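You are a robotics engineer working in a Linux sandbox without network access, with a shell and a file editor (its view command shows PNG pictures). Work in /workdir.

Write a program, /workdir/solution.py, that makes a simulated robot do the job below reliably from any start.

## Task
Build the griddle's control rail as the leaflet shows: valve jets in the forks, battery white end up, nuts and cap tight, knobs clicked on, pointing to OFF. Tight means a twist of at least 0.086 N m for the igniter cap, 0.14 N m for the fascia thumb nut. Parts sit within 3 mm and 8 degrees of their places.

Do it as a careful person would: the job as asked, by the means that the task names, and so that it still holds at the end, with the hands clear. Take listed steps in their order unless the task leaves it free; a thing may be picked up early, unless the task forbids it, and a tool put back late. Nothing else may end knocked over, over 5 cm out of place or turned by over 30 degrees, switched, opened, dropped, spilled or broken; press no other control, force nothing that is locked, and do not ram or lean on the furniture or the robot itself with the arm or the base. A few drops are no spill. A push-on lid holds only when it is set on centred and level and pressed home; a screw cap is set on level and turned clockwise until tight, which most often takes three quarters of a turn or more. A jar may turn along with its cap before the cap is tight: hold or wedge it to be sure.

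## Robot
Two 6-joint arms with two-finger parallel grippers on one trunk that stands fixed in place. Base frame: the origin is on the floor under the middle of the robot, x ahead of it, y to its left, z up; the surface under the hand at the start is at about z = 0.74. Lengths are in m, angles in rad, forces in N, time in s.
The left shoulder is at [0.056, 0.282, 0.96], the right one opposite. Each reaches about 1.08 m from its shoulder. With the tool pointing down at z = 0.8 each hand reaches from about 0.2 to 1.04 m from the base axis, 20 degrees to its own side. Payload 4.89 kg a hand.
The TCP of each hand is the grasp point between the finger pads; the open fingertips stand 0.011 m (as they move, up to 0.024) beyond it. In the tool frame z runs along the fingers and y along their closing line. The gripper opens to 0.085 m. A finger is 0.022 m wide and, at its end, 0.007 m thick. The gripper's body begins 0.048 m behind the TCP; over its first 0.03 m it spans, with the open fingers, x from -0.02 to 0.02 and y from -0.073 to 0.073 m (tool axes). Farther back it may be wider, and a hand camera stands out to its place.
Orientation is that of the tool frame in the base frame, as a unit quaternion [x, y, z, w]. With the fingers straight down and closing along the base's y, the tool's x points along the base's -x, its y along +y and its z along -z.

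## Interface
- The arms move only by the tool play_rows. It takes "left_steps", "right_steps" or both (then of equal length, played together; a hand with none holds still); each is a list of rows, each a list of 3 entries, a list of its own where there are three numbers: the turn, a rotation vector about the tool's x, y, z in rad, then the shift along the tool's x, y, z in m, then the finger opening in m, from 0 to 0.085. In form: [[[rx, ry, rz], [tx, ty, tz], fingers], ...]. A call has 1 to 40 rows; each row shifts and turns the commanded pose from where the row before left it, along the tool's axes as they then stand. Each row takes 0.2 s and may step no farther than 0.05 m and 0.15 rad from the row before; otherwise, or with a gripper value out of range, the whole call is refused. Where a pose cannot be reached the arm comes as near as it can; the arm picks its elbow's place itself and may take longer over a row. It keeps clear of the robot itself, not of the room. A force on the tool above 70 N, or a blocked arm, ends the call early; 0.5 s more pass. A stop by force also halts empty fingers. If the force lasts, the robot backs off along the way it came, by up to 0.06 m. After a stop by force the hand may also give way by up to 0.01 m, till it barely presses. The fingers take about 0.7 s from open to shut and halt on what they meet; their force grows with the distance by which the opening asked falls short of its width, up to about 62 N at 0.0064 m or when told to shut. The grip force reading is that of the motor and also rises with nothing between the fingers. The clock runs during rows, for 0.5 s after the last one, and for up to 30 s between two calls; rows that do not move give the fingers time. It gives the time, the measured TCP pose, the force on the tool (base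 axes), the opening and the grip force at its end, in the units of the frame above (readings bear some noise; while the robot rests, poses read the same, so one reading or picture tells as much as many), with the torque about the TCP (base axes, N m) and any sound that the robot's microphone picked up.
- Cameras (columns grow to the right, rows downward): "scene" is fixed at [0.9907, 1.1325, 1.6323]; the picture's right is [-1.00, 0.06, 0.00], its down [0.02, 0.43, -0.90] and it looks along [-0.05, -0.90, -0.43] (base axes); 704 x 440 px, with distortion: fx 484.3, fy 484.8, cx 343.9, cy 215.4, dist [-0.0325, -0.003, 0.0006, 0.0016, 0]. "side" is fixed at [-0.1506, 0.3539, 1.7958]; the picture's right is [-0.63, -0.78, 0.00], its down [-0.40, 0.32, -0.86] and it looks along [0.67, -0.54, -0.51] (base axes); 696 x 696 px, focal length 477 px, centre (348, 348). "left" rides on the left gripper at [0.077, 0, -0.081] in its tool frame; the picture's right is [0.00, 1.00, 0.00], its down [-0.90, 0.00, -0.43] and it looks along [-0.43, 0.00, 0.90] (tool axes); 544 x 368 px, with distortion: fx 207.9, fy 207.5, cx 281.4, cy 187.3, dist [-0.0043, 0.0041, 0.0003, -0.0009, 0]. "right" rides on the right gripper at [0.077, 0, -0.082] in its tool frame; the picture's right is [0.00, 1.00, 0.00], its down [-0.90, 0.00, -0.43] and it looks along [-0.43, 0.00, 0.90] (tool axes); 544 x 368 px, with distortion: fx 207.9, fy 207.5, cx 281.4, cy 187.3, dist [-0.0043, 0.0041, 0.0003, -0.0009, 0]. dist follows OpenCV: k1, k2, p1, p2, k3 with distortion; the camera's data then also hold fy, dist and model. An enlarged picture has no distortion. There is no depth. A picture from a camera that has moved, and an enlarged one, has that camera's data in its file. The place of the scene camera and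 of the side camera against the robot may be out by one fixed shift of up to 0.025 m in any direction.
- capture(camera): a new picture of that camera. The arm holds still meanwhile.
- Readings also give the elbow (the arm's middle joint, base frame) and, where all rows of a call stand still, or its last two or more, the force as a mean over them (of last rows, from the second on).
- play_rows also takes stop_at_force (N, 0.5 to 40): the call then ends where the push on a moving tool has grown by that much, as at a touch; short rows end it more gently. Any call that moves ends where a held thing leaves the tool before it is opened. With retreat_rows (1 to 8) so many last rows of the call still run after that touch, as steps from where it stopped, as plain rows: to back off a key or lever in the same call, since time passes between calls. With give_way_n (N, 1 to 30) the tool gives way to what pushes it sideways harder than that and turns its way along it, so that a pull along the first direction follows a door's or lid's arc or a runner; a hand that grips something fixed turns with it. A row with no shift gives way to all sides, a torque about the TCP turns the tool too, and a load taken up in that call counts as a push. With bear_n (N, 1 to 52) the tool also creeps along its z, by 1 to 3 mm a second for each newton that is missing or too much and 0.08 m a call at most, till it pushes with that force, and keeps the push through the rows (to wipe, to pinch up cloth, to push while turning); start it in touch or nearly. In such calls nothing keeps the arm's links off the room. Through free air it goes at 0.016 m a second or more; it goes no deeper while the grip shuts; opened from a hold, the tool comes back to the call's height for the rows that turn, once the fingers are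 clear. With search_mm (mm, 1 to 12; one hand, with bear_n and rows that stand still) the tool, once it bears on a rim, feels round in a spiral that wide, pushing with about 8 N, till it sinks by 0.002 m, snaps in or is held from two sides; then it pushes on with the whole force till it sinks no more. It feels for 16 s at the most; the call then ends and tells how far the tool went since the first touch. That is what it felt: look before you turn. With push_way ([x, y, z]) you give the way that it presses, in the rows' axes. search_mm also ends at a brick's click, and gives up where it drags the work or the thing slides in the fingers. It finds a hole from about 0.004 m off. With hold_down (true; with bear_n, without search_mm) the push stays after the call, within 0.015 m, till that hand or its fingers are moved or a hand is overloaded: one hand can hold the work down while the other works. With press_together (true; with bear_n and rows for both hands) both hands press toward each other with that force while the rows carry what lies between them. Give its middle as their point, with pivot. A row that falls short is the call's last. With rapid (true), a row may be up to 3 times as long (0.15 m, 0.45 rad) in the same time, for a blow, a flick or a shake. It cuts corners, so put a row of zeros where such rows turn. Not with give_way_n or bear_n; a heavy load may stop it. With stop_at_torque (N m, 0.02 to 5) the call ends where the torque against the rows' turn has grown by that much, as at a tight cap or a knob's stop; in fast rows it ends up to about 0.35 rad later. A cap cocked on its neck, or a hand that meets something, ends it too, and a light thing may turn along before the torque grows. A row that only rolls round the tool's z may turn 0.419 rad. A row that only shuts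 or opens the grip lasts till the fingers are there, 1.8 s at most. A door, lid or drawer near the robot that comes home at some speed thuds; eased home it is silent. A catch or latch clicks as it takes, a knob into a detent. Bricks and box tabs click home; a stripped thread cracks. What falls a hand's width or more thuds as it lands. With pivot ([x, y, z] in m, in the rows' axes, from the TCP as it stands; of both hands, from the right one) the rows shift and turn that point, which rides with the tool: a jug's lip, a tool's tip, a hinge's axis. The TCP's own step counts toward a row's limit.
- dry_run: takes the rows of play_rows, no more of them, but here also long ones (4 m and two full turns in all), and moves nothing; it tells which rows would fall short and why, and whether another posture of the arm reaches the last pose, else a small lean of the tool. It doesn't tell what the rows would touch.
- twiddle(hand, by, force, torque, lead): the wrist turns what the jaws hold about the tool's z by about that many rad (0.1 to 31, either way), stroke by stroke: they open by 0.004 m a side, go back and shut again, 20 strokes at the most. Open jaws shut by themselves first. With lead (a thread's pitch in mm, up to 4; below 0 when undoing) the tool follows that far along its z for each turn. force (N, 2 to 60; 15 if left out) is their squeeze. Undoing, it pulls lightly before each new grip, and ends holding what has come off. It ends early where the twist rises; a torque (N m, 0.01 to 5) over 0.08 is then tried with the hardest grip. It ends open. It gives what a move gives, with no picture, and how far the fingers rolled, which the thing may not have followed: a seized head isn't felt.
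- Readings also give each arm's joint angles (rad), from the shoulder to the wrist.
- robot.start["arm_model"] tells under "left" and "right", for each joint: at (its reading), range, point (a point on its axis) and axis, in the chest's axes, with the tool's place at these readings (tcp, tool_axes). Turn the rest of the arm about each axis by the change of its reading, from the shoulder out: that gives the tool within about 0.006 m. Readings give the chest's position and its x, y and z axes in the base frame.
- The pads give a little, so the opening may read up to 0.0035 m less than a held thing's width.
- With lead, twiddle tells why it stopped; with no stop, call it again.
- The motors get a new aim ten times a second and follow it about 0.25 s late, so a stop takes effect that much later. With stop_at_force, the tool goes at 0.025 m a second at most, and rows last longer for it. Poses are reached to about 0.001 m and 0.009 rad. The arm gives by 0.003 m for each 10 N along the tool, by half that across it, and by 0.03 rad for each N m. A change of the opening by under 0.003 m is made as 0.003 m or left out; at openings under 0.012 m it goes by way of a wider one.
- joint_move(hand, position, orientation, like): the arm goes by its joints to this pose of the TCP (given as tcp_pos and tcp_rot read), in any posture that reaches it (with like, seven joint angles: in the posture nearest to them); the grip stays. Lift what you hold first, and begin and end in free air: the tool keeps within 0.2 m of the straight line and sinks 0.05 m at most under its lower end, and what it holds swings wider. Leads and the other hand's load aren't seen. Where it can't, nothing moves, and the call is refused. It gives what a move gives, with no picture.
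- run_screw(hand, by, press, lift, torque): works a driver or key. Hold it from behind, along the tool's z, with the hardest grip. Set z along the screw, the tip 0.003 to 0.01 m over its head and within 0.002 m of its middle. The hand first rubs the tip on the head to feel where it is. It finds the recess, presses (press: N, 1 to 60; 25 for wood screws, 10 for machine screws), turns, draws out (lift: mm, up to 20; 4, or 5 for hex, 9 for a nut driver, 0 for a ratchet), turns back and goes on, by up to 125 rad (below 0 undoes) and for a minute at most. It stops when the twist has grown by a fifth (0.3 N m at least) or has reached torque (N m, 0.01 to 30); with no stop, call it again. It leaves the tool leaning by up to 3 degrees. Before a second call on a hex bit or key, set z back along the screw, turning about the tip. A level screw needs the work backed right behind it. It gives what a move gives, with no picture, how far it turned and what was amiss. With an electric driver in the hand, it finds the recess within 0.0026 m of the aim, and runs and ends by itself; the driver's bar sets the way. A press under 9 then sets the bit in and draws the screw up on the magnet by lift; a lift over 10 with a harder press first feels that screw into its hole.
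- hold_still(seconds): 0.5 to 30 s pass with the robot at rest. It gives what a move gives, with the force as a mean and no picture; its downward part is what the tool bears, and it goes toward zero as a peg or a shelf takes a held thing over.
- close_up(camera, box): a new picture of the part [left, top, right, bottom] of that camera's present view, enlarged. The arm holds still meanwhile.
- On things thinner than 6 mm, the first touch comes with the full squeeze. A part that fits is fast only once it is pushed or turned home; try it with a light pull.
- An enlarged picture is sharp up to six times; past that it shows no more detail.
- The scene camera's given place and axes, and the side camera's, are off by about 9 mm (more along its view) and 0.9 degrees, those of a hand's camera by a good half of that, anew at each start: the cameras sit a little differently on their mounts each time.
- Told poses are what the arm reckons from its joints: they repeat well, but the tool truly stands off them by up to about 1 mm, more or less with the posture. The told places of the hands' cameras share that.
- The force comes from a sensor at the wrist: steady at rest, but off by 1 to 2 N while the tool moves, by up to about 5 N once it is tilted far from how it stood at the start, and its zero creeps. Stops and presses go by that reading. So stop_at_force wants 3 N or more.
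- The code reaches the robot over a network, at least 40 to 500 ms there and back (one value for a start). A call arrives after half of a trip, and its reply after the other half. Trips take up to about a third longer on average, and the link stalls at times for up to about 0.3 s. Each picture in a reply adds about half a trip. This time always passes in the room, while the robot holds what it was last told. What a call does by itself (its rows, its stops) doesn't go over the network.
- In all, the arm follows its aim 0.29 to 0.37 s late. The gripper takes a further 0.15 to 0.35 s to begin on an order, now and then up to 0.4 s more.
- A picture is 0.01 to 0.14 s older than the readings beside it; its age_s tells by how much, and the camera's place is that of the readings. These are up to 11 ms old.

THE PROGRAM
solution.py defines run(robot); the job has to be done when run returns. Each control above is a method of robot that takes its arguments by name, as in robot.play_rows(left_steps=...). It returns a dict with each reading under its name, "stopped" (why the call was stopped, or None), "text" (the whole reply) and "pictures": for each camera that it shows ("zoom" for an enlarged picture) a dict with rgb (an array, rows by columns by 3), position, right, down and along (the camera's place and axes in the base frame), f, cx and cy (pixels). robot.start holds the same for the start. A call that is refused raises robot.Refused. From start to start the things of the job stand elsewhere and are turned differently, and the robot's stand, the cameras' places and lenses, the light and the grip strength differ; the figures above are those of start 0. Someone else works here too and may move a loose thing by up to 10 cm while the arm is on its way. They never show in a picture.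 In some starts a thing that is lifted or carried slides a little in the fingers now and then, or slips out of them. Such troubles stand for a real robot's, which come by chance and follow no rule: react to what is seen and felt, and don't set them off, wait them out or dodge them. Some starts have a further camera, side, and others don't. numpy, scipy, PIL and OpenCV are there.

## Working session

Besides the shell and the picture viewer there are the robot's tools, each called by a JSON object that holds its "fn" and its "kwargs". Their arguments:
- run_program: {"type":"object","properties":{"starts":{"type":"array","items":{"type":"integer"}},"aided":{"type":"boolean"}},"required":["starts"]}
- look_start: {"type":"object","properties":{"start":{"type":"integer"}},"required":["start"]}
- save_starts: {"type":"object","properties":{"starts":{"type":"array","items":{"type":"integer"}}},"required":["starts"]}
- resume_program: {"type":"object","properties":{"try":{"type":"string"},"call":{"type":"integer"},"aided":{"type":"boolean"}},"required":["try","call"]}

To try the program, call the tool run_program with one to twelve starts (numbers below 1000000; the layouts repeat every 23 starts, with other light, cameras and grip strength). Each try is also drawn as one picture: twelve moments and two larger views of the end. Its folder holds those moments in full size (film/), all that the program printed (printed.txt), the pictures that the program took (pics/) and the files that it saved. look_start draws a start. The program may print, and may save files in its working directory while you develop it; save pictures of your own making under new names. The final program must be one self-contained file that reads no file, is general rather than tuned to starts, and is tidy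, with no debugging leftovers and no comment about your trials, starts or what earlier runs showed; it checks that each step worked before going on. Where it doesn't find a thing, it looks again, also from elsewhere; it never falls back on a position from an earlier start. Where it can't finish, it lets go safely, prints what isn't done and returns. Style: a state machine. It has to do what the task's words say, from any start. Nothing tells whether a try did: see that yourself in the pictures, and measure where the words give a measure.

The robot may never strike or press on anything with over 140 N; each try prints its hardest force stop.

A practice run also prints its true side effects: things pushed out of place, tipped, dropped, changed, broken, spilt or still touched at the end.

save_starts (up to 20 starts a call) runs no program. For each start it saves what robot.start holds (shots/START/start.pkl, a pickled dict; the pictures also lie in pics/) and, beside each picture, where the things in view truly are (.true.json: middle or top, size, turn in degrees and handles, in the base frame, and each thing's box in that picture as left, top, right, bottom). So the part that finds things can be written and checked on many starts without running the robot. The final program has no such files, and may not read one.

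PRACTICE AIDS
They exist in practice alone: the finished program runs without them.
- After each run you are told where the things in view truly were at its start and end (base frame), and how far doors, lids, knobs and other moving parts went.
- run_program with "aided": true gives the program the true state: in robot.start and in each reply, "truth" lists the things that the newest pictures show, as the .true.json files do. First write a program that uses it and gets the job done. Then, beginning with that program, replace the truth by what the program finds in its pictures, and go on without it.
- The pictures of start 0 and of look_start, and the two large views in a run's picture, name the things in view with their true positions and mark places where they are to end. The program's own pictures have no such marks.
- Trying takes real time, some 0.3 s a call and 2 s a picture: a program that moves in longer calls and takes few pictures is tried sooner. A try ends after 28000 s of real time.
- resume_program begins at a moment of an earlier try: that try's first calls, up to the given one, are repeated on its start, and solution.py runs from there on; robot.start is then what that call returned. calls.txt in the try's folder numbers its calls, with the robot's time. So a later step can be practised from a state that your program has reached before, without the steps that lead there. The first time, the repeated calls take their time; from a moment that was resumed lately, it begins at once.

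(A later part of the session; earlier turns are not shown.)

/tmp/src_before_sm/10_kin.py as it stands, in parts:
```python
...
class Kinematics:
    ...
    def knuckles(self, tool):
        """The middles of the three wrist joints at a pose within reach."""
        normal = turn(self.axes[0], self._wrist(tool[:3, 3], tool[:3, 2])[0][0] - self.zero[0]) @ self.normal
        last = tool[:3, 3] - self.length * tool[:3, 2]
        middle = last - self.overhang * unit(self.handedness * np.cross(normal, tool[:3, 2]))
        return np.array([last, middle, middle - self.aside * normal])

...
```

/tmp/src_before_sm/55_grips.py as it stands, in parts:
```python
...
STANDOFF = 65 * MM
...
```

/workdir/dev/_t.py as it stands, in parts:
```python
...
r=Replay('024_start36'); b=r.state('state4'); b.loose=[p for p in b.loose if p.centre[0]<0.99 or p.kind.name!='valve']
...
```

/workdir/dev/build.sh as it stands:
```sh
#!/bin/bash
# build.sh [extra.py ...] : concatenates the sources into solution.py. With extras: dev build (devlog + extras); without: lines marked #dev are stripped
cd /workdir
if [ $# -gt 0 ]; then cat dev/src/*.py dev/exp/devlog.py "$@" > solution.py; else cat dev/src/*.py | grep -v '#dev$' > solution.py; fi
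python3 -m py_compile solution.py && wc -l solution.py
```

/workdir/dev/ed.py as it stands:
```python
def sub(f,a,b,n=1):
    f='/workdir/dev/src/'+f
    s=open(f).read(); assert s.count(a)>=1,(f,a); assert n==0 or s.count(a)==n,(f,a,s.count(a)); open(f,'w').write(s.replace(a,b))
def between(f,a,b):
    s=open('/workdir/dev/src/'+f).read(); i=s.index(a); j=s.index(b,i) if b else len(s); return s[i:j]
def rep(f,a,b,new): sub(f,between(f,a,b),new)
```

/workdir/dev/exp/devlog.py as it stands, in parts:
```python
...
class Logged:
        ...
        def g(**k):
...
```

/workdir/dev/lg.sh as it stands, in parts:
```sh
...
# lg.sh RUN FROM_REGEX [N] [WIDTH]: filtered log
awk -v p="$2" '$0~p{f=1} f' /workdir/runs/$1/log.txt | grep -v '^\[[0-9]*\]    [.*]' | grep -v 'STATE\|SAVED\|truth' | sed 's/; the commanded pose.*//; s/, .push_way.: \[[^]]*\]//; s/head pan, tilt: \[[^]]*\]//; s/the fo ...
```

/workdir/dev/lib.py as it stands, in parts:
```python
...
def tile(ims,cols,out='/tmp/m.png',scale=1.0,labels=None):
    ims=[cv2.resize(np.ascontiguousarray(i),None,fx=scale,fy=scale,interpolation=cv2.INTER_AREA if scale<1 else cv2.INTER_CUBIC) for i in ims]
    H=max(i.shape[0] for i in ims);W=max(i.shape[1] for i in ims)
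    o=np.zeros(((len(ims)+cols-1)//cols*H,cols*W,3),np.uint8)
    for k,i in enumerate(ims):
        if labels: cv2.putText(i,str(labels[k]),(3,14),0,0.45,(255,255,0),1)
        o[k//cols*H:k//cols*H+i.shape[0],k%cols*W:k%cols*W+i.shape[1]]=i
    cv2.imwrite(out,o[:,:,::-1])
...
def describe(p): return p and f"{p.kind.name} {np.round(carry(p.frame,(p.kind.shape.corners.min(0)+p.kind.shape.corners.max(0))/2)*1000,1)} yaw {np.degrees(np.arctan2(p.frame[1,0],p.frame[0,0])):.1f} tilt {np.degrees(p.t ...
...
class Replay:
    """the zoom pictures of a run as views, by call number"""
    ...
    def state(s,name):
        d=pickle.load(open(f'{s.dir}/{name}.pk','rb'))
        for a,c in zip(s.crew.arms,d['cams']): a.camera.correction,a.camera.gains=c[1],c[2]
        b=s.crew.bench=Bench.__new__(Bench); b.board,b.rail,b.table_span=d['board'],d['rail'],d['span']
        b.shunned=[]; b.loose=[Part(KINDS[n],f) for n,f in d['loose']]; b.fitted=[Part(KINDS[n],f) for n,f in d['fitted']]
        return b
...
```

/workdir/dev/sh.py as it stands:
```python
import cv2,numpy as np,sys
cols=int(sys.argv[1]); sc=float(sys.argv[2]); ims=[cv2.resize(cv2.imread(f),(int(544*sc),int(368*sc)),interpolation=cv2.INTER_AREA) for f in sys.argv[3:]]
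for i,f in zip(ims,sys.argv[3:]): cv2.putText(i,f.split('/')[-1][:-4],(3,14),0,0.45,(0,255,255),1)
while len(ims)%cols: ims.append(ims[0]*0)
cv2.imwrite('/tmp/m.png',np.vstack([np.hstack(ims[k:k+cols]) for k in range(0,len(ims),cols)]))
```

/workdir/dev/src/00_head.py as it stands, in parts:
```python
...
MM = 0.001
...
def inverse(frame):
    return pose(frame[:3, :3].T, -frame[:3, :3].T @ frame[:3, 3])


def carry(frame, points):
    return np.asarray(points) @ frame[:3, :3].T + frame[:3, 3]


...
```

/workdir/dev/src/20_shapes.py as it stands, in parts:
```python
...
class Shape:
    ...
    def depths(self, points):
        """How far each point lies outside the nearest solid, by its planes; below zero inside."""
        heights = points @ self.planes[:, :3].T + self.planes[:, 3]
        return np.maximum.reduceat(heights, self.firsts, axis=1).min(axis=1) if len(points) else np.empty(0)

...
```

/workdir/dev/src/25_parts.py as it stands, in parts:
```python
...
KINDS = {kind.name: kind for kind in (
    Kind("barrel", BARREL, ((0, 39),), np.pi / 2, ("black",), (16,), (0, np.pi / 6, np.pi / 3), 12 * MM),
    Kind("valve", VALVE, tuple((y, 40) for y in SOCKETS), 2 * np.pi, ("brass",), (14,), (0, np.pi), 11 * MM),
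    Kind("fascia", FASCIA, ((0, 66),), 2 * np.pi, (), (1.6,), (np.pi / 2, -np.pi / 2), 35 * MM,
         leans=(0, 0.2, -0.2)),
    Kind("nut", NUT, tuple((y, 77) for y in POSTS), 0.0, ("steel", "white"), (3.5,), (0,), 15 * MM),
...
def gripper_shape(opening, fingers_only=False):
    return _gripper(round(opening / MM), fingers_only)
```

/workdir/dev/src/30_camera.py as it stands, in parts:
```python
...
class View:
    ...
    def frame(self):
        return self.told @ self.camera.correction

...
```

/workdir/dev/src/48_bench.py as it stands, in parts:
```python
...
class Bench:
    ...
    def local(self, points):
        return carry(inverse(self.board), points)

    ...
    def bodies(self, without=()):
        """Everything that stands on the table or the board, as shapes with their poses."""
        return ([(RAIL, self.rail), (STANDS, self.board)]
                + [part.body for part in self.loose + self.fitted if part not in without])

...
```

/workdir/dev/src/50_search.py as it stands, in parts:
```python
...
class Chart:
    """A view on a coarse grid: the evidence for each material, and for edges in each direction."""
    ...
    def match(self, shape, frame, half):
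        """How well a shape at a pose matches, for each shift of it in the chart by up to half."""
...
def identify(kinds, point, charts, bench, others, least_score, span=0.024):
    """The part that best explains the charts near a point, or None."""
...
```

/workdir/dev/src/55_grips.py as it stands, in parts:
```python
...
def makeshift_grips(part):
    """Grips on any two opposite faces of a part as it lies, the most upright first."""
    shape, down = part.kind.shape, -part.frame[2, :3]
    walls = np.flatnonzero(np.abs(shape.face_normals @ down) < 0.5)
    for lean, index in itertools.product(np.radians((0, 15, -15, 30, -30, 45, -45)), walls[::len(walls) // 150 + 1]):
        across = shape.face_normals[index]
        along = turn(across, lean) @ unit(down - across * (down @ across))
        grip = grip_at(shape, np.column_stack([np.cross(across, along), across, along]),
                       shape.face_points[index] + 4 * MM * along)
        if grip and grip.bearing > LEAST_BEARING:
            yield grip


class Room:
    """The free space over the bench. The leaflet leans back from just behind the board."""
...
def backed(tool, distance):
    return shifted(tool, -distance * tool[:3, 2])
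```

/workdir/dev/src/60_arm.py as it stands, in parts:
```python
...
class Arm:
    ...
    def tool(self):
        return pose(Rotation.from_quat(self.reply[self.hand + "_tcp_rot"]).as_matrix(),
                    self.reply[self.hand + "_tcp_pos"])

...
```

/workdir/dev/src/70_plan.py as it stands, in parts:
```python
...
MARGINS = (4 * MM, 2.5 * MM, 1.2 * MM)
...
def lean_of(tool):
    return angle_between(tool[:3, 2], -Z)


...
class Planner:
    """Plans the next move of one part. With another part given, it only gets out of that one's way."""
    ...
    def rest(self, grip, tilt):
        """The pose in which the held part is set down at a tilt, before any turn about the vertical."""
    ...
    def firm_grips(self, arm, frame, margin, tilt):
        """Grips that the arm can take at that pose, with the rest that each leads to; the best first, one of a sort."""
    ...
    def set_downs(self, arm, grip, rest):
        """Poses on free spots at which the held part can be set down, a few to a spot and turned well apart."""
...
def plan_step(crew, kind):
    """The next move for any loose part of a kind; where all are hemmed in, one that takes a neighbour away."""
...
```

```bash
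cd /workdir/dev && cat > /tmp/e.py <<'EOF'
import sys; sys.path.insert(0,'/workdir/dev')
from ed import *
sub('55_grips.py','len(walls) // 150','len(walls) // 400')
sub('55_grips.py','[index] + 4 * MM * along','[index] + 2.5 * MM * along')
EOF
python3 /tmp/e.py; sed -i '/^import collections/,$d' _t.py; cat >> _t.py <<'EOF'
for i in range(4):
    t=time.time(); m=plan_step(r.crew,KINDS['valve']); print(describe(m.part),m.arm.hand,m.final,m.margin,m.grip.width,m.grip.bearing,np.degrees([lean_of(m.part.frame@m.grip.tool),lean_of(m.target@m.grip.tool)]),m.grip.tool[:3,3],m.target[:3,3],time.time()-t); m.part.frame=m.target
    if m.final: break
EOF
(timeout 560 python3 _t.py > /tmp/o1.txt 2>&1 ; timeout 400 python3 _o.py 20 40 >> /tmp/o1.txt 2>&1) & timeout 560 python3 _o.py 146 60 > /tmp/o2.txt 2>&1; wait; cat /tmp/o1.txt /tmp/o2.txt
```

```text
valve [1048.   314.8  753.1] yaw 83.7 tilt 111.2 s 0.79 left False 0.004 0.009415538691871013 0.006238583139903251 [37.3659 37.3659] [0.0415 0.0148 0.0022] [ 0.8379 -0.3164  0.7787] 4.401920795440674
valve [ 858.6 -292.6  765.8] yaw 113.7 tilt 111.2 s 0.79 right False 0.004 0.007973170772182233 0.012408450565668978 [ 9.3551 15.    ] [-0.0056  0.0208  0.0428] [ 0.8616 -0.2538  0.7683] 0.8233880996704102
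valve [ 858.8 -287.5  764.4] yaw -30.0 tilt 90.0 s 0.79 right False 0.004 0.007975564715565417 0.014683321187140275 [45. 45.] [-0.0033  0.0125  0.0636] [ 0.8522 -0.2833  0.7532] 0.12293195724487305
valve [ 859.7 -270.4  783.8] yaw 60.0 tilt 0.0 s 0.79 right True 0.004 0.021800000000000003 0.02389871508588147 [0. 0.] [-0.     0.     0.038] [ 0.8454 -0.0939  0.7932] 0.010952234268188477
31 FAIL 20 battery [824.8 -29.4 758.9] yaw 18.5 tilt 90.0 s 0.00 [-20. -14.   7.]  33s
45 FAIL 13 knob [882.5  51.1 771.2] yaw -98.9 tilt 78.8 s 0.00 [38. 69. 18.]  228s
failed 2 of 40
175 FAIL 12 knob [838.7 -38.4 764.8] yaw -62.8 tilt 180.0 s 0.00 [ 44. -73.  16.]  225s
188 FAIL 2 nut [ 820.4 -258.3  758.7] yaw 94.3 tilt 180.0 s 0.00 [  25. -143.    6.]  14s
failed 2 of 60
```

```bash
cd /workdir/dev && (python3 _n.py 0 1 2 3 4 5 6 7 8 9 10 11 > /tmp/n1.txt 2>&1 & python3 _n.py 12 13 14 15 16 17 18 19 20 21 22 > /tmp/n2.txt 2>&1; wait); cat /tmp/n1.txt /tmp/n2.txt | grep -c FAIL; cat /tmp/n1.txt /tmp/n2.txt | awk '{print $1, NF-6, $(NF-2)}' | tr '\n' ';'; ./build.sh dev/exp/none.py
```

```text
0
0: 16 6s;1: 17 6s;2: 14 1s;3: 19 7s;4: 16 5s;5: 15 2s;6: 15 2s;7: 15 3s;8: 16 4s;9: 18 3s;10: 14 1s;11: 16 2s;12: 19 11s;13: 17 6s;14: 20 13s;15: 21 8s;16: 16 5s;17: 17 2s;18: 20 3s;19: 17 3s;20: 19 8s;21: 20 2s;22: 22 17s;2761 solution.py
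```

{"fn": "run_program", "kwargs": {"starts": [42,36,37,41,30,32,45,38], "aided": true}}

```text
start 42: the program ran to its end; ended at 1277 s after 491 calls; force stops 0; side effects: none; picture: runs/026_start42/film.png
truly, at the start (base frame, m): gas valve middle [0.852, 0.228, 0.783], turned -83.0 degrees; gas valve middle [0.774, 0.173, 0.783], turned 35.0 degrees; gas valve middle [0.738, 0.002, 0.783], turned 164.0 degrees; gas valve middle [0.972, 0.226, 0.783], turned -66.0 degrees; igniter barrel middle [0.74, 0.094, 0.778], turned 166.0 degrees; igniter battery middle [0.687, -0.227, 0.765], turned 156.0 degrees; control fascia middle [1.011, -0.244, 0.752], turned -90.0 degrees; burner knob middle [0.886, -0.614, 0.753], turned 16.0 degrees; burner knob middle [0.756, -0.448, 0.765], turned 159.0 degrees; burner knob middle [0.958, -0.548, 0.765], turned 33.0 degrees; burner knob middle [0.82, -0.484, 0.765], turned -122.0 degrees; igniter cap middle [0.739, -0.284, 0.766], turned 91.0 degrees; fascia thumb nut middle [0.671, -0.155, 0.747], turned 162.0 degrees; fascia thumb nut middle [0.74, -0.35, 0.759], turned -90.0 degrees
truly, at the end (base frame, m): gas valve middle [0.859, -0.243, 0.823], turned -89.0 degrees; gas valve middle [0.855, -0.018, 0.823], turned -89.0 degrees; gas valve middle [0.861, -0.308, 0.823], turned -89.0 degrees; gas valve middle [0.856, -0.083, 0.823], turned -89.0 degrees; igniter barrel middle [0.843, -0.163, 0.818], turned 89.0 degrees; igniter battery middle [0.843, -0.163, 0.829], turned 145.0 degrees; control fascia middle [0.844, -0.164, 0.824], turned -89.0 degrees; burner knob middle [0.841, -0.018, 0.846], turned -90.0 degrees; burner knob middle [0.846, -0.308, 0.846], turned -88.0 degrees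; burner knob middle [0.845, -0.243, 0.846], turned -90.0 degrees; burner knob middle [0.842, -0.083, 0.846], turned -89.0 degrees; igniter cap middle [0.843, -0.163, 0.848], turned 62.0 degrees; fascia thumb nut middle [0.847, -0.358, 0.837], turned 139.0 degrees; fascia thumb nut middle [0.839, 0.032, 0.837], turned -130.0 degrees
line_up: the valve slipped from the fingers
The control rail is built.

start 36: the program ran to its end; ended at 1428 s after 532 calls; force stops 0; side effects: none; picture: runs/026_start36/film.png
truly, at the start (base frame, m): gas valve middle [0.705, 0.201, 0.783], turned -169.0 degrees; gas valve middle [0.938, 0.37, 0.783], turned 85.0 degrees; gas valve middle [0.864, 0.3, 0.783], turned -139.0 degrees; gas valve middle [1.0, 0.318, 0.783], turned -23.0 degrees; igniter barrel middle [0.702, 0.29, 0.778], turned -2.0 degrees; igniter battery middle [0.678, -0.038, 0.765], turned 60.0 degrees; control fascia middle [0.992, 0.031, 0.757], turned 93.0 degrees; burner knob middle [0.8, -0.431, 0.765], turned -51.0 degrees; burner knob middle [0.703, -0.34, 0.765], turned 13.0 degrees; burner knob middle [0.932, -0.356, 0.765], turned -141.0 degrees; burner knob middle [0.961, -0.29, 0.765], turned 112.0 degrees; igniter cap middle [0.676, 0.036, 0.754], turned -132.0 degrees; fascia thumb nut middle [0.746, -0.157, 0.759], turned 81.0 degrees; fascia thumb nut middle [0.74, -0.2, 0.759], turned -90.0 degrees
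truly, at the end (base frame, m): gas valve middle [0.861, -0.16, 0.823], turned -90.0 degrees; gas valve middle [0.86, 0.065, 0.823], turned -90.0 degrees; gas valve middle [0.861, 0.13, 0.823], turned -90.0 degrees; gas valve middle [0.861, -0.094, 0.823], turned -89.0 degrees; igniter barrel middle [0.846, -0.015, 0.818], turned -2.0 degrees; igniter battery middle [0.846, -0.014, 0.829], turned 54.0 degrees; control fascia middle [0.847, -0.015, 0.824], turned -90.0 degrees; burner knob middle [0.846, -0.095, 0.846], turned -91.0 degrees; burner knob middle [0.846, 0.13, 0.846], turned -91.0 degrees; burner knob middle [0.846, -0.16, 0.846], turned -91.0 degrees; burner knob middle [0.846, 0.065, 0.846], turned -90.0 degrees; igniter cap middle [0.846, -0.015, 0.848], turned -167.0 degrees; fascia thumb nut middle [0.845, 0.18, 0.837], turned 90.0 degrees; fascia thumb nut middle [0.846, -0.21, 0.837], turned -119.0 degrees
pick: the nut slipped from the fingers
The control rail is built.

start 37: the program ran to its end; ended at 1775 s after 702 calls; force stops 0; side effects: none; picture: runs/026_start37/film.png
truly, at the start (base frame, m): gas valve middle [0.927, 0.351, 0.783], turned -158.0 degrees; gas valve middle [0.81, 0.441, 0.783], turned 138.0 degrees; gas valve middle [0.862, 0.36, 0.783], turned 115.0 degrees; gas valve middle [0.691, 0.252, 0.783], turned -37.0 degrees; igniter barrel middle [0.655, 0.416, 0.778], turned 35.0 degrees; igniter battery middle [0.612, 0.005, 0.765], turned -6.0 degrees; control fascia middle [0.929, 0.013, 0.757], turned 84.0 degrees; burner knob middle [0.749, -0.42, 0.755], turned -158.0 degrees; burner knob middle [0.665, -0.254, 0.765], turned -20.0 degrees; burner knob middle [0.896, -0.357, 0.765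], turned 98.0 degrees; burner knob middle [0.941, -0.244, 0.765], turned 46.0 degrees; igniter cap middle [0.626, -0.038, 0.754], turned -90.0 degrees; fascia thumb nut middle [0.637, 0.024, 0.751], turned -90.0 degrees; fascia thumb nut middle [0.69, -0.15, 0.759], turned -90.0 degrees; gas rail middle [0.795, 0.048, 0.798], turned -90.0 degrees
truly, at the end (base frame, m): gas valve middle [0.81, 0.115, 0.823], turned -90.0 degrees; gas valve middle [0.811, -0.045, 0.823], turned -90.0 degrees; gas valve middle [0.81, 0.18, 0.823], turned -90.0 degrees; gas valve middle [0.811, -0.111, 0.823], turned -90.0 degrees; igniter barrel middle [0.795, 0.035, 0.818], turned -2.0 degrees; igniter battery middle [0.795, 0.035, 0.829], turned 10.0 degrees; control fascia middle [0.795, 0.034, 0.824], turned -90.0 degrees; burner knob middle [0.796, 0.114, 0.846], turned -91.0 degrees; burner knob middle [0.795, 0.18, 0.846], turned -90.0 degrees; burner knob middle [0.796, -0.045, 0.846], turned -89.0 degrees; burner knob middle [0.797, -0.111, 0.846], turned -89.0 degrees; igniter cap middle [0.795, 0.035, 0.848], turned 3.0 degrees; fascia thumb nut middle [0.796, -0.16, 0.837], turned -60.0 degrees; fascia thumb nut middle [0.795, 0.23, 0.837], turned -90.0 degrees
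line_up: the valve slipped from the fingers
pick: the left arm fell short of its aim
pick: the fingers did not close well on the knob
The control rail is built.

start 41: the program ran to its end; ended at 1469 s after 573 calls; force stops 0; side effects: none; picture: runs/026_start41/film.png
truly, at the start (base frame, m): gas valve middle [0.824, 0.194, 0.783], turned 15.0 degrees; gas valve middle [0.925, 0.306, 0.783], turned 32.0 degrees; gas valve middle [0.722, 0.209, 0.783], turned -111.0 degrees; gas valve middle [0.965, 0.236, 0.783], turned -97.0 degrees; igniter barrel middle [0.876, 0.203, 0.778], turned 132.0 degrees; igniter battery middle [0.667, -0.044, 0.765], turned 89.0 degrees; control fascia middle [0.975, -0.115, 0.757], turned -90.0 degrees; burner knob middle [0.79, -0.548, 0.759], turned -44.0 degrees; burner knob middle [0.883, -0.529, 0.765], turned -103.0 degrees; burner knob middle [0.869, -0.375, 0.765], turned -22.0 degrees; burner knob middle [0.935, -0.416, 0.765], turned 119.0 degrees; igniter cap middle [0.742, -0.112, 0.766], turned -52.0 degrees; fascia thumb nut middle [0.682, -0.205, 0.747], turned -106.0 degrees; fascia thumb nut middle [0.705, -0.304, 0.759], turned 28.0 degrees; gas rail middle [0.845, -0.102, 0.798], turned -90.0 degrees
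truly, at the end (base frame, m): gas valve middle [0.86, -0.035, 0.823], turned -91.0 degrees; gas valve middle [0.86, 0.03, 0.823], turned -90.0 degrees; gas valve middle [0.86, -0.26, 0.823], turned -91.0 degrees; gas valve middle [0.86, -0.195, 0.823], turned -91.0 degrees; igniter barrel middle [0.845, -0.115, 0.818], turned 88.0 degrees; igniter battery middle [0.845, -0.114, 0.829], turned 97.0 degrees; control fascia middle [0.844, -0.114, 0.824], turned -90.0 degrees; burner knob middle [0.845, 0.03, 0.846], turned -91.0 degrees; burner knob middle [0.845, -0.035, 0.846], turned -89.0 degrees; burner knob middle [0.845, -0.195, 0.846], turned -90.0 degrees; burner knob middle [0.845, -0.26, 0.846], turned -92.0 degrees; igniter cap middle [0.845, -0.115, 0.848], turned -76.0 degrees; fascia thumb nut middle [0.845, 0.08, 0.837], turned -120.0 degrees; fascia thumb nut middle [0.845, -0.31, 0.837], turned 6.0 degrees
pick: the cap is not where it was
set_down: the spot for setting a part down is not free
The control rail is built.

start 30: the program ran to its end; ended at 1166 s after 456 calls; force stops 0; side effects: none; picture: runs/026_start30/film.png
truly, at the start (base frame, m): gas valve middle [0.722, 0.266, 0.783], turned -127.0 degrees; gas valve middle [0.929, 0.216, 0.783], turned -61.0 degrees; gas valve middle [0.765, 0.17, 0.783], turned -119.0 degrees; gas valve middle [0.674, 0.154, 0.783], turned 110.0 degrees; igniter barrel middle [0.654, 0.039, 0.778], turned 44.0 degrees; igniter battery middle [0.876, -0.074, 0.777], turned -5.0 degrees; control fascia middle [0.925, -0.115, 0.757], turned -90.0 degrees; burner knob middle [0.812, -0.558, 0.753], turned 122.0 degrees; burner knob middle [0.633, -0.407, 0.759], turned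 -35.0 degrees; burner knob middle [0.9, -0.456, 0.765], turned 0.0 degrees; burner knob middle [0.743, -0.377, 0.765], turned -67.0 degrees; igniter cap middle [0.607, -0.06, 0.754], turned 173.0 degrees; fascia thumb nut middle [0.634, -0.111, 0.749], turned -64.0 degrees; fascia thumb nut middle [0.677, -0.29, 0.759], turned 16.0 degrees; gas rail middle [0.795, -0.102, 0.798], turned -90.0 degrees; griddle board middle [0.81, -0.115, 0.753], turned -90.0 degrees
truly, at the end (base frame, m): gas valve middle [0.811, -0.035, 0.823], turned -90.0 degrees; gas valve middle [0.811, -0.195, 0.823], turned -89.0 degrees; gas valve middle [0.811, 0.03, 0.823], turned -90.0 degrees; gas valve middle [0.81, -0.26, 0.823], turned -90.0 degrees; igniter barrel middle [0.796, -0.115, 0.818], turned -2.0 degrees; igniter battery middle [0.795, -0.115, 0.829], turned -2.0 degrees; control fascia middle [0.797, -0.115, 0.824], turned -90.0 degrees; burner knob middle [0.796, -0.035, 0.846], turned -91.0 degrees; burner knob middle [0.796, -0.26, 0.846], turned -91.0 degrees; burner knob middle [0.796, -0.195, 0.846], turned -91.0 degrees; burner knob middle [0.796, 0.03, 0.846], turned -90.0 degrees; igniter cap middle [0.796, -0.115, 0.848], turned 135.0 degrees; fascia thumb nut middle [0.796, -0.31, 0.837], turned -106.0 degrees; fascia thumb nut middle [0.796, 0.08, 0.837], turned 23.0 degrees
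set_down: the valve slipped from the fingers
The control rail is built.

start 32: the program ran to its end; ended at 1371 s after 491 calls; force stops 0; side effects: none; picture: runs/026_start32/film.png
truly, at the start (base frame, m): gas valve middle [0.843, 0.263, 0.783], turned 150.0 degrees; gas valve middle [0.987, 0.218, 0.783], turned -131.0 degrees; gas valve middle [0.718, 0.269, 0.783], turned 102.0 degrees; gas valve middle [0.723, 0.098, 0.783], turned -133.0 degrees; igniter barrel middle [0.743, -0.001, 0.778], turned -13.0 degrees; igniter battery middle [0.671, -0.12, 0.765], turned 103.0 degrees; control fascia middle [0.975, -0.115, 0.757], turned -90.0 degrees; burner knob middle [0.775, -0.548, 0.759], turned 160.0 degrees; burner knob middle [0.678, -0.372, 0.758], turned -134.0 degrees; burner knob middle [0.829, -0.384, 0.765], turned -10.0 degrees; burner knob middle [0.917, -0.518, 0.765], turned 162.0 degrees; igniter cap middle [0.73, -0.119, 0.766], turned 31.0 degrees; fascia thumb nut middle [0.679, -0.289, 0.747], turned 61.0 degrees; fascia thumb nut middle [0.74, -0.3, 0.759], turned -90.0 degrees; gas rail middle [0.845, -0.102, 0.798], turned -90.0 degrees
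truly, at the end (base frame, m): gas valve middle [0.86, 0.03, 0.823], turned -90.0 degrees; gas valve middle [0.86, -0.195, 0.823], turned -90.0 degrees; gas valve middle [0.86, -0.035, 0.823], turned -90.0 degrees; gas valve middle [0.86, -0.26, 0.823], turned -90.0 degrees; igniter barrel middle [0.845, -0.115, 0.818], turned -92.0 degrees; igniter battery middle [0.845, -0.115, 0.829], turned 120.0 degrees; control fascia middle [0.846, -0.116, 0.824], turned -90.0 degrees; burner knob middle [0.846, -0.26, 0.846], turned -90.0 degrees; burner knob middle [0.846, 0.03, 0.846], turned -90.0 degrees; burner knob middle [0.846, -0.195, 0.846], turned -91.0 degrees; burner knob middle [0.846, -0.035, 0.846], turned -90.0 degrees; igniter cap middle [0.845, -0.115, 0.848], turned -4.0 degrees; fascia thumb nut middle [0.845, -0.31, 0.837], turned 45.0 degrees; fascia thumb nut middle [0.846, 0.08, 0.837], turned -89.0 degrees
The control rail is built.

start 45: the program ran to its end; ended at 1578 s after 611 calls; force stops 0; side effects: none; picture: runs/026_start45/film.png
truly, at the start (base frame, m): gas valve middle [0.922, 0.302, 0.783], turned 144.0 degrees; gas valve middle [0.7, 0.36, 0.783], turned 5.0 degrees; gas valve middle [0.944, 0.401, 0.783], turned 73.0 degrees; gas valve middle [0.801, 0.27, 0.783], turned 156.0 degrees; igniter barrel middle [0.733, 0.198, 0.778], turned -69.0 degrees; igniter battery middle [0.705, -0.1, 0.777], turned -156.0 degrees; control fascia middle [0.975, -0.015, 0.757], turned -90.0 degrees; burner knob middle [0.749, -0.448, 0.759], turned -6.0 degrees; burner knob middle [0.881, -0.445, 0.76], turned 115.0 degrees; burner knob middle [0.941, -0.312, 0.765], turned -143.0 degrees; burner knob middle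 [0.937, -0.405, 0.765], turned 176.0 degrees; igniter cap middle [0.637, -0.021, 0.754], turned 35.0 degrees; fascia thumb nut middle [0.687, 0.04, 0.751], turned 90.0 degrees; fascia thumb nut middle [0.762, -0.216, 0.759], turned 100.0 degrees; gas rail middle [0.845, -0.002, 0.798], turned -90.0 degrees
truly, at the end (base frame, m): gas valve middle [0.86, 0.065, 0.823], turned -90.0 degrees; gas valve middle [0.86, -0.095, 0.823], turned -90.0 degrees; gas valve middle [0.86, -0.16, 0.823], turned -90.0 degrees; gas valve middle [0.86, 0.13, 0.823], turned -90.0 degrees; igniter barrel middle [0.844, -0.015, 0.818], turned -90.0 degrees; igniter battery middle [0.705, -0.1, 0.777], turned -156.0 degrees; control fascia middle [0.844, -0.014, 0.824], turned -90.0 degrees; burner knob middle [0.749, -0.449, 0.759], turned -6.0 degrees; burner knob middle [0.881, -0.446, 0.76], turned 115.0 degrees; burner knob middle [0.941, -0.312, 0.765], turned -143.0 degrees; burner knob middle [0.937, -0.405, 0.765], turned 176.0 degrees; igniter cap middle [0.637, -0.021, 0.754], turned 35.0 degrees; fascia thumb nut middle [0.784, 0.111, 0.763], turned -90.0 degrees; fascia thumb nut middle [0.844, -0.21, 0.837], turned 73.0 degrees
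set_down: the nut is not seen between the fingers
set_down: the nut is not seen between the fingers
choose: there is no way to take a nut
set_down: the nut is not seen between the fingers
pick: the fingers did not close well on the nut
choose: there is no way to take a nut
set_down: the nut is not seen between the fingers
pick: the nut is not where it was
Not done: nut, battery, cap, knob

start 38: the program ran to its end; ended at 1308 s after 532 calls; force stops 0; side effects: none; picture: runs/026_start38/film.png
truly, at the start (base frame, m): gas valve middle [0.743, 0.321, 0.783], turned 14.0 degrees; gas valve middle [0.933, 0.341, 0.783], turned -48.0 degrees; gas valve middle [0.922, 0.237, 0.783], turned 159.0 degrees; gas valve middle [0.997, 0.264, 0.783], turned -149.0 degrees; igniter barrel middle [0.715, 0.253, 0.778], turned 174.0 degrees; igniter battery middle [0.668, -0.029, 0.747], turned -92.0 degrees; control fascia middle [0.975, -0.065, 0.757], turned -90.0 degrees; burner knob middle [0.816, -0.517, 0.753], turned -20.0 degrees; burner knob middle [0.758, -0.354, 0.765], turned 104.0 degrees; burner knob middle [0.907, -0.351, 0.765], turned -150.0 degrees; burner knob middle [0.95, -0.438, 0.765], turned -156.0 degrees; igniter cap middle [0.76, -0.017, 0.766], turned -105.0 degrees; fascia thumb nut middle [0.666, -0.164, 0.747], turned -20.0 degrees; fascia thumb nut middle [0.744, -0.262, 0.759], turned 12.0 degrees; gas rail middle [0.845, -0.052, 0.798], turned -90.0 degrees
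truly, at the end (base frame, m): gas valve middle [0.86, -0.146, 0.823], turned -90.0 degrees; gas valve middle [0.86, 0.015, 0.823], turned -90.0 degrees; gas valve middle [0.86, 0.08, 0.823], turned -90.0 degrees; gas valve middle [0.859, -0.211, 0.823], turned -90.0 degrees; igniter barrel middle [0.845, -0.065, 0.818], turned -2.0 degrees; igniter battery middle [0.845, -0.065, 0.829], turned 120.0 degrees; control fascia middle [0.845, -0.066, 0.824], turned -90.0 degrees; burner knob middle [0.845, -0.146, 0.846], turned -91.0 degrees; burner knob middle [0.845, 0.015, 0.846], turned -90.0 degrees; burner knob middle [0.845, -0.211, 0.846], turned -90.0 degrees; burner knob middle [0.845, 0.08, 0.846], turned -90.0 degrees; igniter cap middle [0.845, -0.065, 0.848], turned -86.0 degrees; fascia thumb nut middle [0.845, 0.13, 0.837], turned -29.0 degrees; fascia thumb nut middle [0.845, -0.26, 0.837], turned -18.0 degrees
pick: the fingers did not close well on the knob
The control rail is built.
```

```bash
cd /workdir; grep -n "MOVE nut\|SETBACK\|inspect.*nut\|\] hold\|refound nut\|shut" runs/026_start45/log.txt | awk -F'[][]' '$2>270' | cut -c1-200 | head -60
```

```text
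454:[273] MOVE nut [ 761.6 -215.4  758.5] yaw 3.5 tilt 1.4 s 0.67 ('right', True, 0.004) [ 0.8448 -0.2092  0.8298]
459:[276] refound nut [ 761.8 -215.6  758.4] yaw 3.6 tilt 1.2 s 0.70 [ 0.2208 -0.2492 -0.0798]
464:[280] shut 0.0215 0.0216
469:[283] hold 0.84 0.84 0.84 [-0.02 -0.   -0.15 -2.21  0.5   2.07] [-0.51  0.58 -0.19]
510:[306] MOVE nut [687.3  41.2 751.6] yaw 93.8 tilt 90.2 s 0.77 ('left', False, 0.004) [0.7778 0.0977 0.7635]
515:[309] refound nut [687.4  41.3 751.5] yaw 107.2 tilt 90.8 s 0.70 [ 0.0994  0.0984 -0.0553]
520:[313] shut 0.0215 0.0216
525:[316] hold 0.65 0.64 0.65 [ 0.   -0.01  1.32 -0.88  0.57 -0.27] [-0.65  0.57 -0.54]
535:[325] inspect [0.7703 0.0983 0.7635] ['nut'] nut [770.9  98.9 763.8] yaw 81.9 tilt 89.2 s 0.77
537:[325] MOVE nut [770.9  98.9 763.8] yaw 81.9 tilt 89.2 s 0.77 ('left', False, 0.004) [0.7904 0.1102 0.7635]
541:[327] refound nut [771.1  99.  763.7] yaw 84.3 tilt 89.3 s 0.71 [ 0.1512  0.0795 -0.0561]
546:[331] shut 0.0215 0.0216
551:[334] hold 0.62 0.66 0.62 [-0.    0.01  1.93 -1.75  0.4   1.99] [-0.2   0.43  0.  ]
561:[343] inspect [0.7828 0.1095 0.7635] ['nut'] nut [783.2 109.7 763.9] yaw 88.2 tilt 89.8 s 0.75
563:[343] MOVE nut [783.2 109.7 763.9] yaw 88.2 tilt 89.8 s 0.75 ('left', False, 0.004) [0.7904 0.1102 0.7635]
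567:[345] refound nut [783.1 109.8 763.9] yaw 87.9 tilt 89.9 s 0.46 [-0.1106  0.1838 -0.0188]
572:[349] shut 0.0215 0.0216
577:[352] SETBACK the nut is not seen between the fingers
608:[373] inspect [ 0.8116 -0.1539  0.7648] ['nut'] none
613:[377] inspect [ 0.8102 -0.1082  0.7648] ['nut', 'barrel', 'cap'] none
618:[381] inspect [ 0.8096 -0.0925  0.7648] ['nut'] none
623:[385] inspect [ 0.8106 -0.1259  0.7648] ['nut'] none
628:[389] inspect [ 0.8108 -0.0612  0.7648] ['nut'] none
633:[393] inspect [ 0.8101 -0.0101  0.7648] ['nut'] none
639:[398] inspect [0.8104 0.0385 0.7648] ['nut', 'barrel', 'cap'] none
644:[402] inspect [0.7864 0.1216 0.7648] ['nut'] nut [784.2 110.8 763.8] yaw -90.7 tilt 90.1 s 0.75
645:[402] inspect [0.8175 0.1183 0.7648] ['barrel', 'cap', 'nut'] none
655:[402] MOVE nut [784.2 110.8 763.8] yaw -90.7 tilt 90.1 s 0.75 ('left', False, 0.004) [0.7904 0.1102 0.7635]
659:[404] refound nut [783.9 110.7 763.8] yaw -92.5 tilt 90.2 s 0.46 [-0.2333 -0.0769 -0.0165]
664:[408] shut 0.0215 0.022
669:[411] SETBACK the nut is not seen between the fingers
700:[432] inspect [ 0.8094 -0.114   0.7648] ['nut', 'barrel', 'cap'] nut [ 815.9 -108.3  763.6] yaw -106.3 tilt 90.7 s 0.48
710:[432] SETBACK there is no way to take a nut
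738:[450] inspect [ 0.813  -0.0882  0.7648] ['nut', 'barrel', 'cap'] none
743:[454] inspect [ 0.812  -0.1625  0.7648] ['nut', 'barrel', 'cap'] none
749:[459] inspect [0.7849 0.1212 0.7648] ['nut'] nut [783.4 113.5 761.7] yaw -53.0 tilt 86.0 s 0.57
750:[459] inspect [0.818  0.1211 0.7648] ['barrel', 'cap', 'nut'] none
760:[459] MOVE nut [783.4 113.5 761.7] yaw -53.0 tilt 86.0 s 0.57 ('left', False, 0.004) [0.7904 0.1102 0.7635]
764:[461] refound nut [783.8 113.2 761.7] yaw -53.9 tilt 85.8 s 0.50 [ 0.3506 -0.261   0.0034]
769:[465] shut 0.0215 0.022
774:[468] hold 0.59 0.6 0.59 [ 0.   -0.01  1.57 -2.22  0.31  0.43] [-0.9   0.33 -1.23]
784:[477] inspect [0.783  0.1097 0.7635] ['nut'] nut [783.8 110.  763.7] yaw 81.9 tilt 89.2 s 0.76
786:[477] MOVE nut [783.8 110.  763.7] yaw 81.9 tilt 89.2 s 0.76 ('left', False, 0.004) [0.7904 0.1102 0.7635]
790:[479] refound nut [784.  110.  763.7] yaw 81.8 tilt 89.2 s 0.56 [ 0.1285 -0.0586  0.0031]
795:[483] shut 0.0215 0.022
800:[486] SETBACK the nut is not seen between the fingers
831:[507] inspect [ 0.8171 -0.097   0.7648] ['nut', 'barrel', 'cap'] none
836:[511] inspect [ 0.8173 -0.1404  0.7648] ['nut', 'barrel', 'cap'] nut [ 810.7 -151.9  765.5] yaw 150.4 tilt 114.2 s 0.46
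846:[511] MOVE nut [ 810.7 -151.9  765.5] yaw 150.4 tilt 114.2 s 0.46 ('right', False, 0.0025) [ 0.7892 -0.0811  0.7635]
850:[513] refound nut [ 810.1 -153.6  765.5] yaw 151.2 tilt 115.1 s 0.56 [-0.5595 -1.7112 -0.0075]
855:[517] shut 0.0215 0.0
858:[519] SETBACK the fingers did not close well on the nut
886:[537] inspect [ 0.8098 -0.1586  0.7648] ['nut', 'barrel', 'cap'] nut [ 816.2 -140.4  762.2] yaw 93.0 tilt 90.4 s 0.45
896:[537] SETBACK there is no way to take a nut
925:[556] inspect [0.8189 0.2178 0.7648] ['nut', 'barrel', 'cap'] none
930:[560] inspect [0.864  0.202  0.7648] ['nut', 'barrel', 'cap'] none
935:[564] inspect [0.7823 0.1124 0.7648] ['nut', 'battery'] nut [783.3 110.8 763.5] yaw 90.6 tilt 90.4 s 0.75
945:[564] MOVE nut [783.3 110.8 763.5] yaw 90.6 tilt 90.4 s 0.75 ('left', False, 0.004) [0.7904 0.1102 0.7635]
949:[566] refound nut [783.2 111.1 763.5] yaw 89.8 tilt 90.3 s 0.47 [-0.0989  0.3118  0.0087]
954:[570] shut 0.0215 0.0216
```

```bash
cd /workdir/dev && cat > _t.py <<'EOF'
from lib import *
import collections
r=Replay('026_start45'); b=r.state('state7'); crew=r.crew
p=[q for q in b.loose if q.kind.name=='nut'][0]
def why(p,tilt=0):
    pl=Planner(crew,p); room=pl.room; print(describe(p),(b.local(p.centre)*1000).round(),p.frame[:3,2].round(2))
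    for arm in crew.arms:
        for m in MARGINS:
            gs=list(itertools.islice(pl.firm_grips(arm,p.frame,m,0),4))
            print('  ',arm.hand,m,[(round(np.degrees(lean_of(p.frame@g.tool))),round(np.degrees(lean_of(rest@g.tool))),round(g.bearing*1000,1),round(rest[2,3]*1000,1),len(list(itertools.islice(pl.set_downs(arm,g,rest),5)))) for g,rest in gs])
why(p)
for a,c,pt in ((321,325,(.7703,.0983)),(339,343,(.7828,.1095))):
    vs=r(a,c)[-2:]; o=b.bodies(without=[p]); charts=[Chart(v,b,o) for v in vs]
    p.frame=identify([KINDS['nut']],np.array([*pt,.7635]),charts,b,o,0.3).frame; why(p)
EOF
python3 _t.py; cd ../runs/026_start45; python3 ../../dev/sh.py 3 0.8 refound_309.jpg refound_327.jpg refound_345.jpg $(python3 -c "
import glob,re
L=[l for l in open('log.txt') if '* close_up' in l]; P=sorted(glob.glob('pics/*_zoom.png'),key=lambda p:int(p.split('/')[1].split('_')[0]))
print(*[p for l,p in zip(L,P) if int(re.match(r'\[(\d+)',l)[1]) in (316,334,352)])")
```

```text
nut [687.3  41.2 751.6] yaw 93.8 tilt 90.2 s 0.00 [-159.   56.   -1.] [-1.  0. -0.]
   left 0.004 []
   left 0.0025 []
   left 0.0012 []
   right 0.004 []
   right 0.0025 []
   right 0.0012 []
nut [771.   98.8 763.6] yaw 88.5 tilt 89.5 s 0.00 [-75. 114.  11.] [-1.    0.    0.01]
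   left 0.004 [(30, 60, np.float64(10.3), np.float64(3.0), 5)]
   left 0.0025 [(30, 60, np.float64(10.3), np.float64(3.0), 5)]
   left 0.0012 [(30, 60, np.float64(10.3), np.float64(3.0), 5)]
   right 0.004 [(30, 60, np.float64(10.3), np.float64(3.0), 5)]
   right 0.0025 [(30, 60, np.float64(10.3), np.float64(3.0), 5)]
   right 0.0012 [(30, 60, np.float64(10.3), np.float64(3.0), 5)]
nut [783.2 109.7 763.9] yaw 89.2 tilt 89.9 s 0.00 [-63. 124.  11.] [-1.   -0.01  0.  ]
   left 0.004 []
   left 0.0025 []
   left 0.0012 []
   right 0.004 []
   right 0.0025 []
   right 0.0012 []
```

View /tmp/m.png

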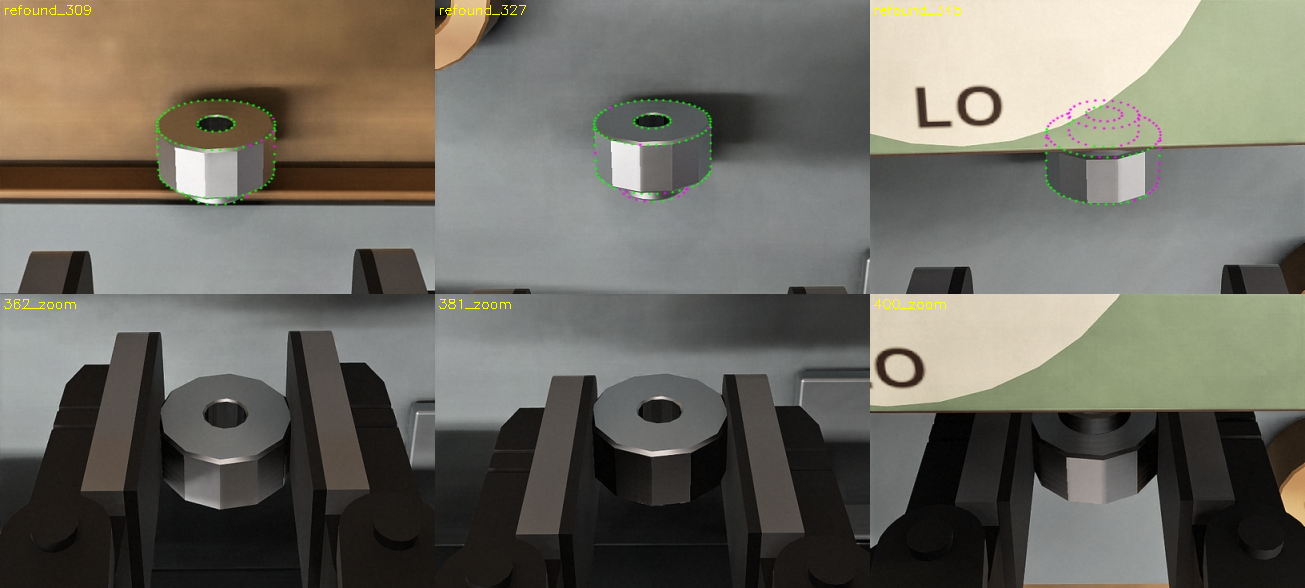

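```bash
cd /workdir && for x in "37 fell short" "37 did not close well" "38 did not close well" "41 is not free"; do set -- $x; s=$1; shift; echo "== $s"; grep -B12 "SETBACK.*$*" runs/026_start$s/log.txt | grep -v "STATE\|truth\|SAVED" | sed 's/; the commanded pose.*//; s/the force on the tool changed by as much as was asked/touch/' | tr -s ' ' | cut -c1-260; done
```

```text
== 37
[318] * close_up left t=None
[318] after 0.87 [-0.02 -0.14 -0.02 -0.24 0.72 -0.23]
[318] DONE nut
[318] MOVE nut [637.5 23.9 751.5] yaw -87.0 tilt 89.8 s 0.77 ('left', False, 0.0025) [ 0.6833 -0.0098 0.7631]
[319] . 7 l [695.8 36.1 821.1] F [-0.6 3.3 8.1] M [ 0.06 -0.84 0.31] w 0.0292 
[320] . 2 l [696.2 35.5 820.3] F [-0.9 6.3 13.8] M [-0.01 -1.37 0.61] w 0.0292 
[320] SETBACK the left arm fell short of its aim
== 37
[596] . 24 r [ 480.3 -600.1 1050.8] F [ 0.4 0.2 -0.7] M [-0.04 0.04 -0.02] w 0.0324 
[597] . 20 l [ 662.9 -254.6 851.2] F [-0.7 0.2 0.6] M [-0.04 -0.1 0. ] w 0.0356 
[598] . 2 l [ 666.4 -254.5 849.9] F [-0.8 0.2 0.8] M [-0.04 -0.13 0.01] w 0.0356 
[599] * close_up left t=None
[599] refound knob [ 666. -254.2 765.3] yaw 70.6 tilt 0.0 s 0.79 [ 0.0133 -0.4487 0.3328]
[600] . 2 l [ 665.9 -255.5 845.4] F [-0.6 0.4 1. ] M [-0.07 -0.1 0.02] w 0.0356 
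[601] > 13 l {'stop_at_force': 5} [ 665.7 -255.4 785.6] F [-1.1 0.1 0.7] M [-0.01 -0.15 0.01] w 0.0356 
[602] . 2 l [ 665.7 -255.5 785.8] F [-1. 0.2 1.1] M [-0.02 -0.15 0.01] w 0.0356 
[603] . 1 l [ 665.7 -255.5 785.8] F [-1. 0.2 1.2] M [-0.02 -0.14 0.01] w 0.0 
[603] shut 0.0241 0.0
[604] . 1 l [ 665.7 -255.5 785.8] F [-0.8 0.2 1.1] M [-0.02 -0.12 0.01] w 0.0348 
[605] . 3 l [ 665.8 -254.7 850.3] F [-0.6 -0.7 0.1] M [ 0.1 -0.09 0. ] w 0.0348 
[605] SETBACK the fingers did not close well on the knob
== 38
[448] MOVE knob [ 757. -353.8 766.1] yaw -165.4 tilt 0.0 s 0.77 ('right', False, 0.004) [ 0.7305 -0.1526 0.7528]
[449] . 21 r [ 756.9 -354.2 851.9] F [-0.2 0.7 0. ] M [-0.07 -0.02 -0.02] w 0.0356 
[450] * close_up right t=None
[450] refound knob [ 757.1 -353.7 766. ] yaw -166.4 tilt 0.0 s 0.76 [ 0.1065 0.099 -0.0571]
[451] . 2 r [ 756.9 -354. 845.8] F [0.1 0. 0.9] M [0.03 0.01 0.01] w 0.0356 
[452] > 12 r {'stop_at_force': 5} [ 757.5 -354.2 786. ] F [0.1 0.4 0.6] M [-0.03 0. 0. ] w 0.0356 
[453] . 2 r [ 757.6 -354.2 786. ] F [0.1 0.3 0.7] M [-0.02 0. 0. ] w 0.0356 
[454] . 1 r [ 757.8 -353.1 785.9] F [-0.1 0.7 0.6] M [-0.06 -0.03 0.01] w 0.0 
[454] shut 0.0241 0.0
[455] . 1 r [ 757.8 -353.1 786. ] F [-0.1 0.6 0.4] M [-0.05 -0.04 0.01] w 0.0349 
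[456] . 3 r [ 757.9 -353. 851.2] F [-0.2 0.6 -0.2] M [-0.04 -0.06 0. ] w 0.0349 
[456] SETBACK the fingers did not close well on the knob
== 41
[504] > 12 r {'stop_at_force': 5} [ 789.7 -559.5 780. ] F [ 0.5 -1. 0.9] M [0.11 0.04 0.01] w 0.0336 
[505] . 2 r [ 789.7 -559.7 780. ] F [ 0.5 -1.1 0.7] M [0.13 0.04 0. ] w 0.0336 
[506] . 1 r [ 789.5 -559.7 780.2] F [ 0.3 -0.8 1. ] M [0.08 0.08 0.03] w 0.0241 
[506] shut 0.024 0.0241
[507] > 7 r {'stop_at_force': 11} [ 788.4 -559.4 810.1] F [ 0.7 -0.9 0.7] M [0.09 0.07 0.01] w 0.0241 
[508] . 15 r [ 767.9 -113.7 817.2] F [ 0.4 -0.7 0.7] M [ 0.08 0.01 -0.01] w 0.0241 
[509] * close_up right t=None
[509] hold 0.8 0.79 0.8 [-0.16 0.1 0.74 -0.26 0.17 1.55] [0.48 0.13 0.6 ]
[510] . 2 r [ 768.8 -114.3 813.3] F [ 0.3 -0.8 0.6] M [ 0.09 0. -0.01] w 0.0241 
[511] > 5 r {'stop_at_force': 4} [ 769.6 -114.1 795.3] F [ 0.2 -1.3 1.5] M [ 0.16 -0.08 -0.03] w 0.0241 stopped in row 5 (right hand): touch
[512] . 2 r [ 768.3 -114.7 817.3] F [ 0.9 -0.8 0.4] M [ 0.09 0.1 -0.03] w 0.0241 
[512] SETBACK the spot for setting a part down is not free
```

```bash
cd /workdir/dev && grep -A14 "^\[499\]\|^\[50[01]\] MOVE" ../runs/026_start41/log.txt | grep "MOVE\|refound" | cut -c1-200; grep -A40 "SETBACK.*is not free" ../runs/026_start41/log.txt | grep "  [.>]" | head -5 | cut -c1-200; cat > _t.py <<'EOF'
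from lib import *
r=Replay('026_start41'); ims=[r(509).rgb]
r=Replay('026_start37'); b=r.state('state7'); crew=r.crew
m=plan_step(crew,KINDS['nut']); print(describe(m.part),m.arm.hand,m.margin,m.target[:3,3]); so=backed(m.part.frame@m.grip.tool,STANDOFF); print(so.round(3))
room=Room(b,[m.part]); g=gripper_shape(0.0292)
loc=carry(inverse(so),room.points); d=g.depths(loc); i=np.argsort(d)[:3]; print(d[i],loc[i]*1000,room.points[i])
for s in g.solids[:3]: 
    sh=Shape(s,spacing=20); d=sh.depths(loc); print(d.min(),loc[d.argmin()]*1000,room.points[d.argmin()])
print(m.arm.kinematics.knuckles(so))
tile(ims,1)
EOF
python3 _t.py
```

```text
[500] MOVE knob [ 789.7 -548.3  760.9] yaw 39.9 tilt 25.5 s 0.79 ('right', False, 0.004) [ 0.7686 -0.1142  0.7531]
[502] refound knob [ 790.  -550.2  760.9] yaw 39.9 tilt 25.2 s 0.79 [ 0.2423 -1.8855 -0.0142]
[513]    > hold_still r {'seconds': 0.5} [ 768.3 -114.7  817.3] F [ 0.8 -0.8  0.3] M [ 0.09  0.09 -0.02] w 0.0241 
[514]    . 1 r  [ 768.3 -114.7  817.3] F [ 0.7 -0.6  0.2] M [ 0.06  0.09 -0.02] w 0.0241 
[515]    . 7 r  [ 769.  -114.7  868.1] F [ 0.6 -0.6  0.6] M [ 0.05  0.05 -0.02] w 0.0241 
[516]    . 11 r  [ 787.6 -560.3  829.5] F [ 0.7 -1.2  0.5] M [0.15 0.07 0.01] w 0.0241 
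[517]    > 23 r {'stop_at_force': 4} [ 787.4 -559.8  780.1] F [ 0.9 -0.6  2.3] M [0.04 0.05 0.03] w 0.0241 stopped in row 15 (right hand): the force on the tool changed by as much as was asked
nut [637.5  23.9 751.5] yaw -87.0 tilt 89.8 s 0.00 left 0.0025 [ 0.6833 -0.0098  0.7631]
[[-0.706 -0.012 -0.708  0.694]
 [ 0.109  0.986 -0.125  0.036]
 [ 0.7   -0.165 -0.695  0.817]
 [ 0.     0.     0.     1.   ]]
[0.0086 0.0086 0.0088] [[-47.2276  -1.902  -86.5203]
 [-47.2336  -2.3502 -86.4195]
 [-47.4184  -1.0882 -86.4024]] [[0.7883 0.0393 0.8443]
 [0.7882 0.0389 0.8443]
 [0.7884 0.0401 0.8439]]
0.011394768161745124 [-39.4366  33.3502 -65.3219] [0.7674 0.0723 0.8292]
0.008590644460224062 [-47.2276  -1.902  -86.5203] [0.7883 0.0393 0.8443]
0.07132299476909756 [ -36.1431   71.1504 -106.2779] [0.7936 0.1151 0.8537]
[[0.8651 0.0658 0.985 ]
 [0.7947 0.0847 1.0535]
 [0.8294 0.2142 1.0535]]
```

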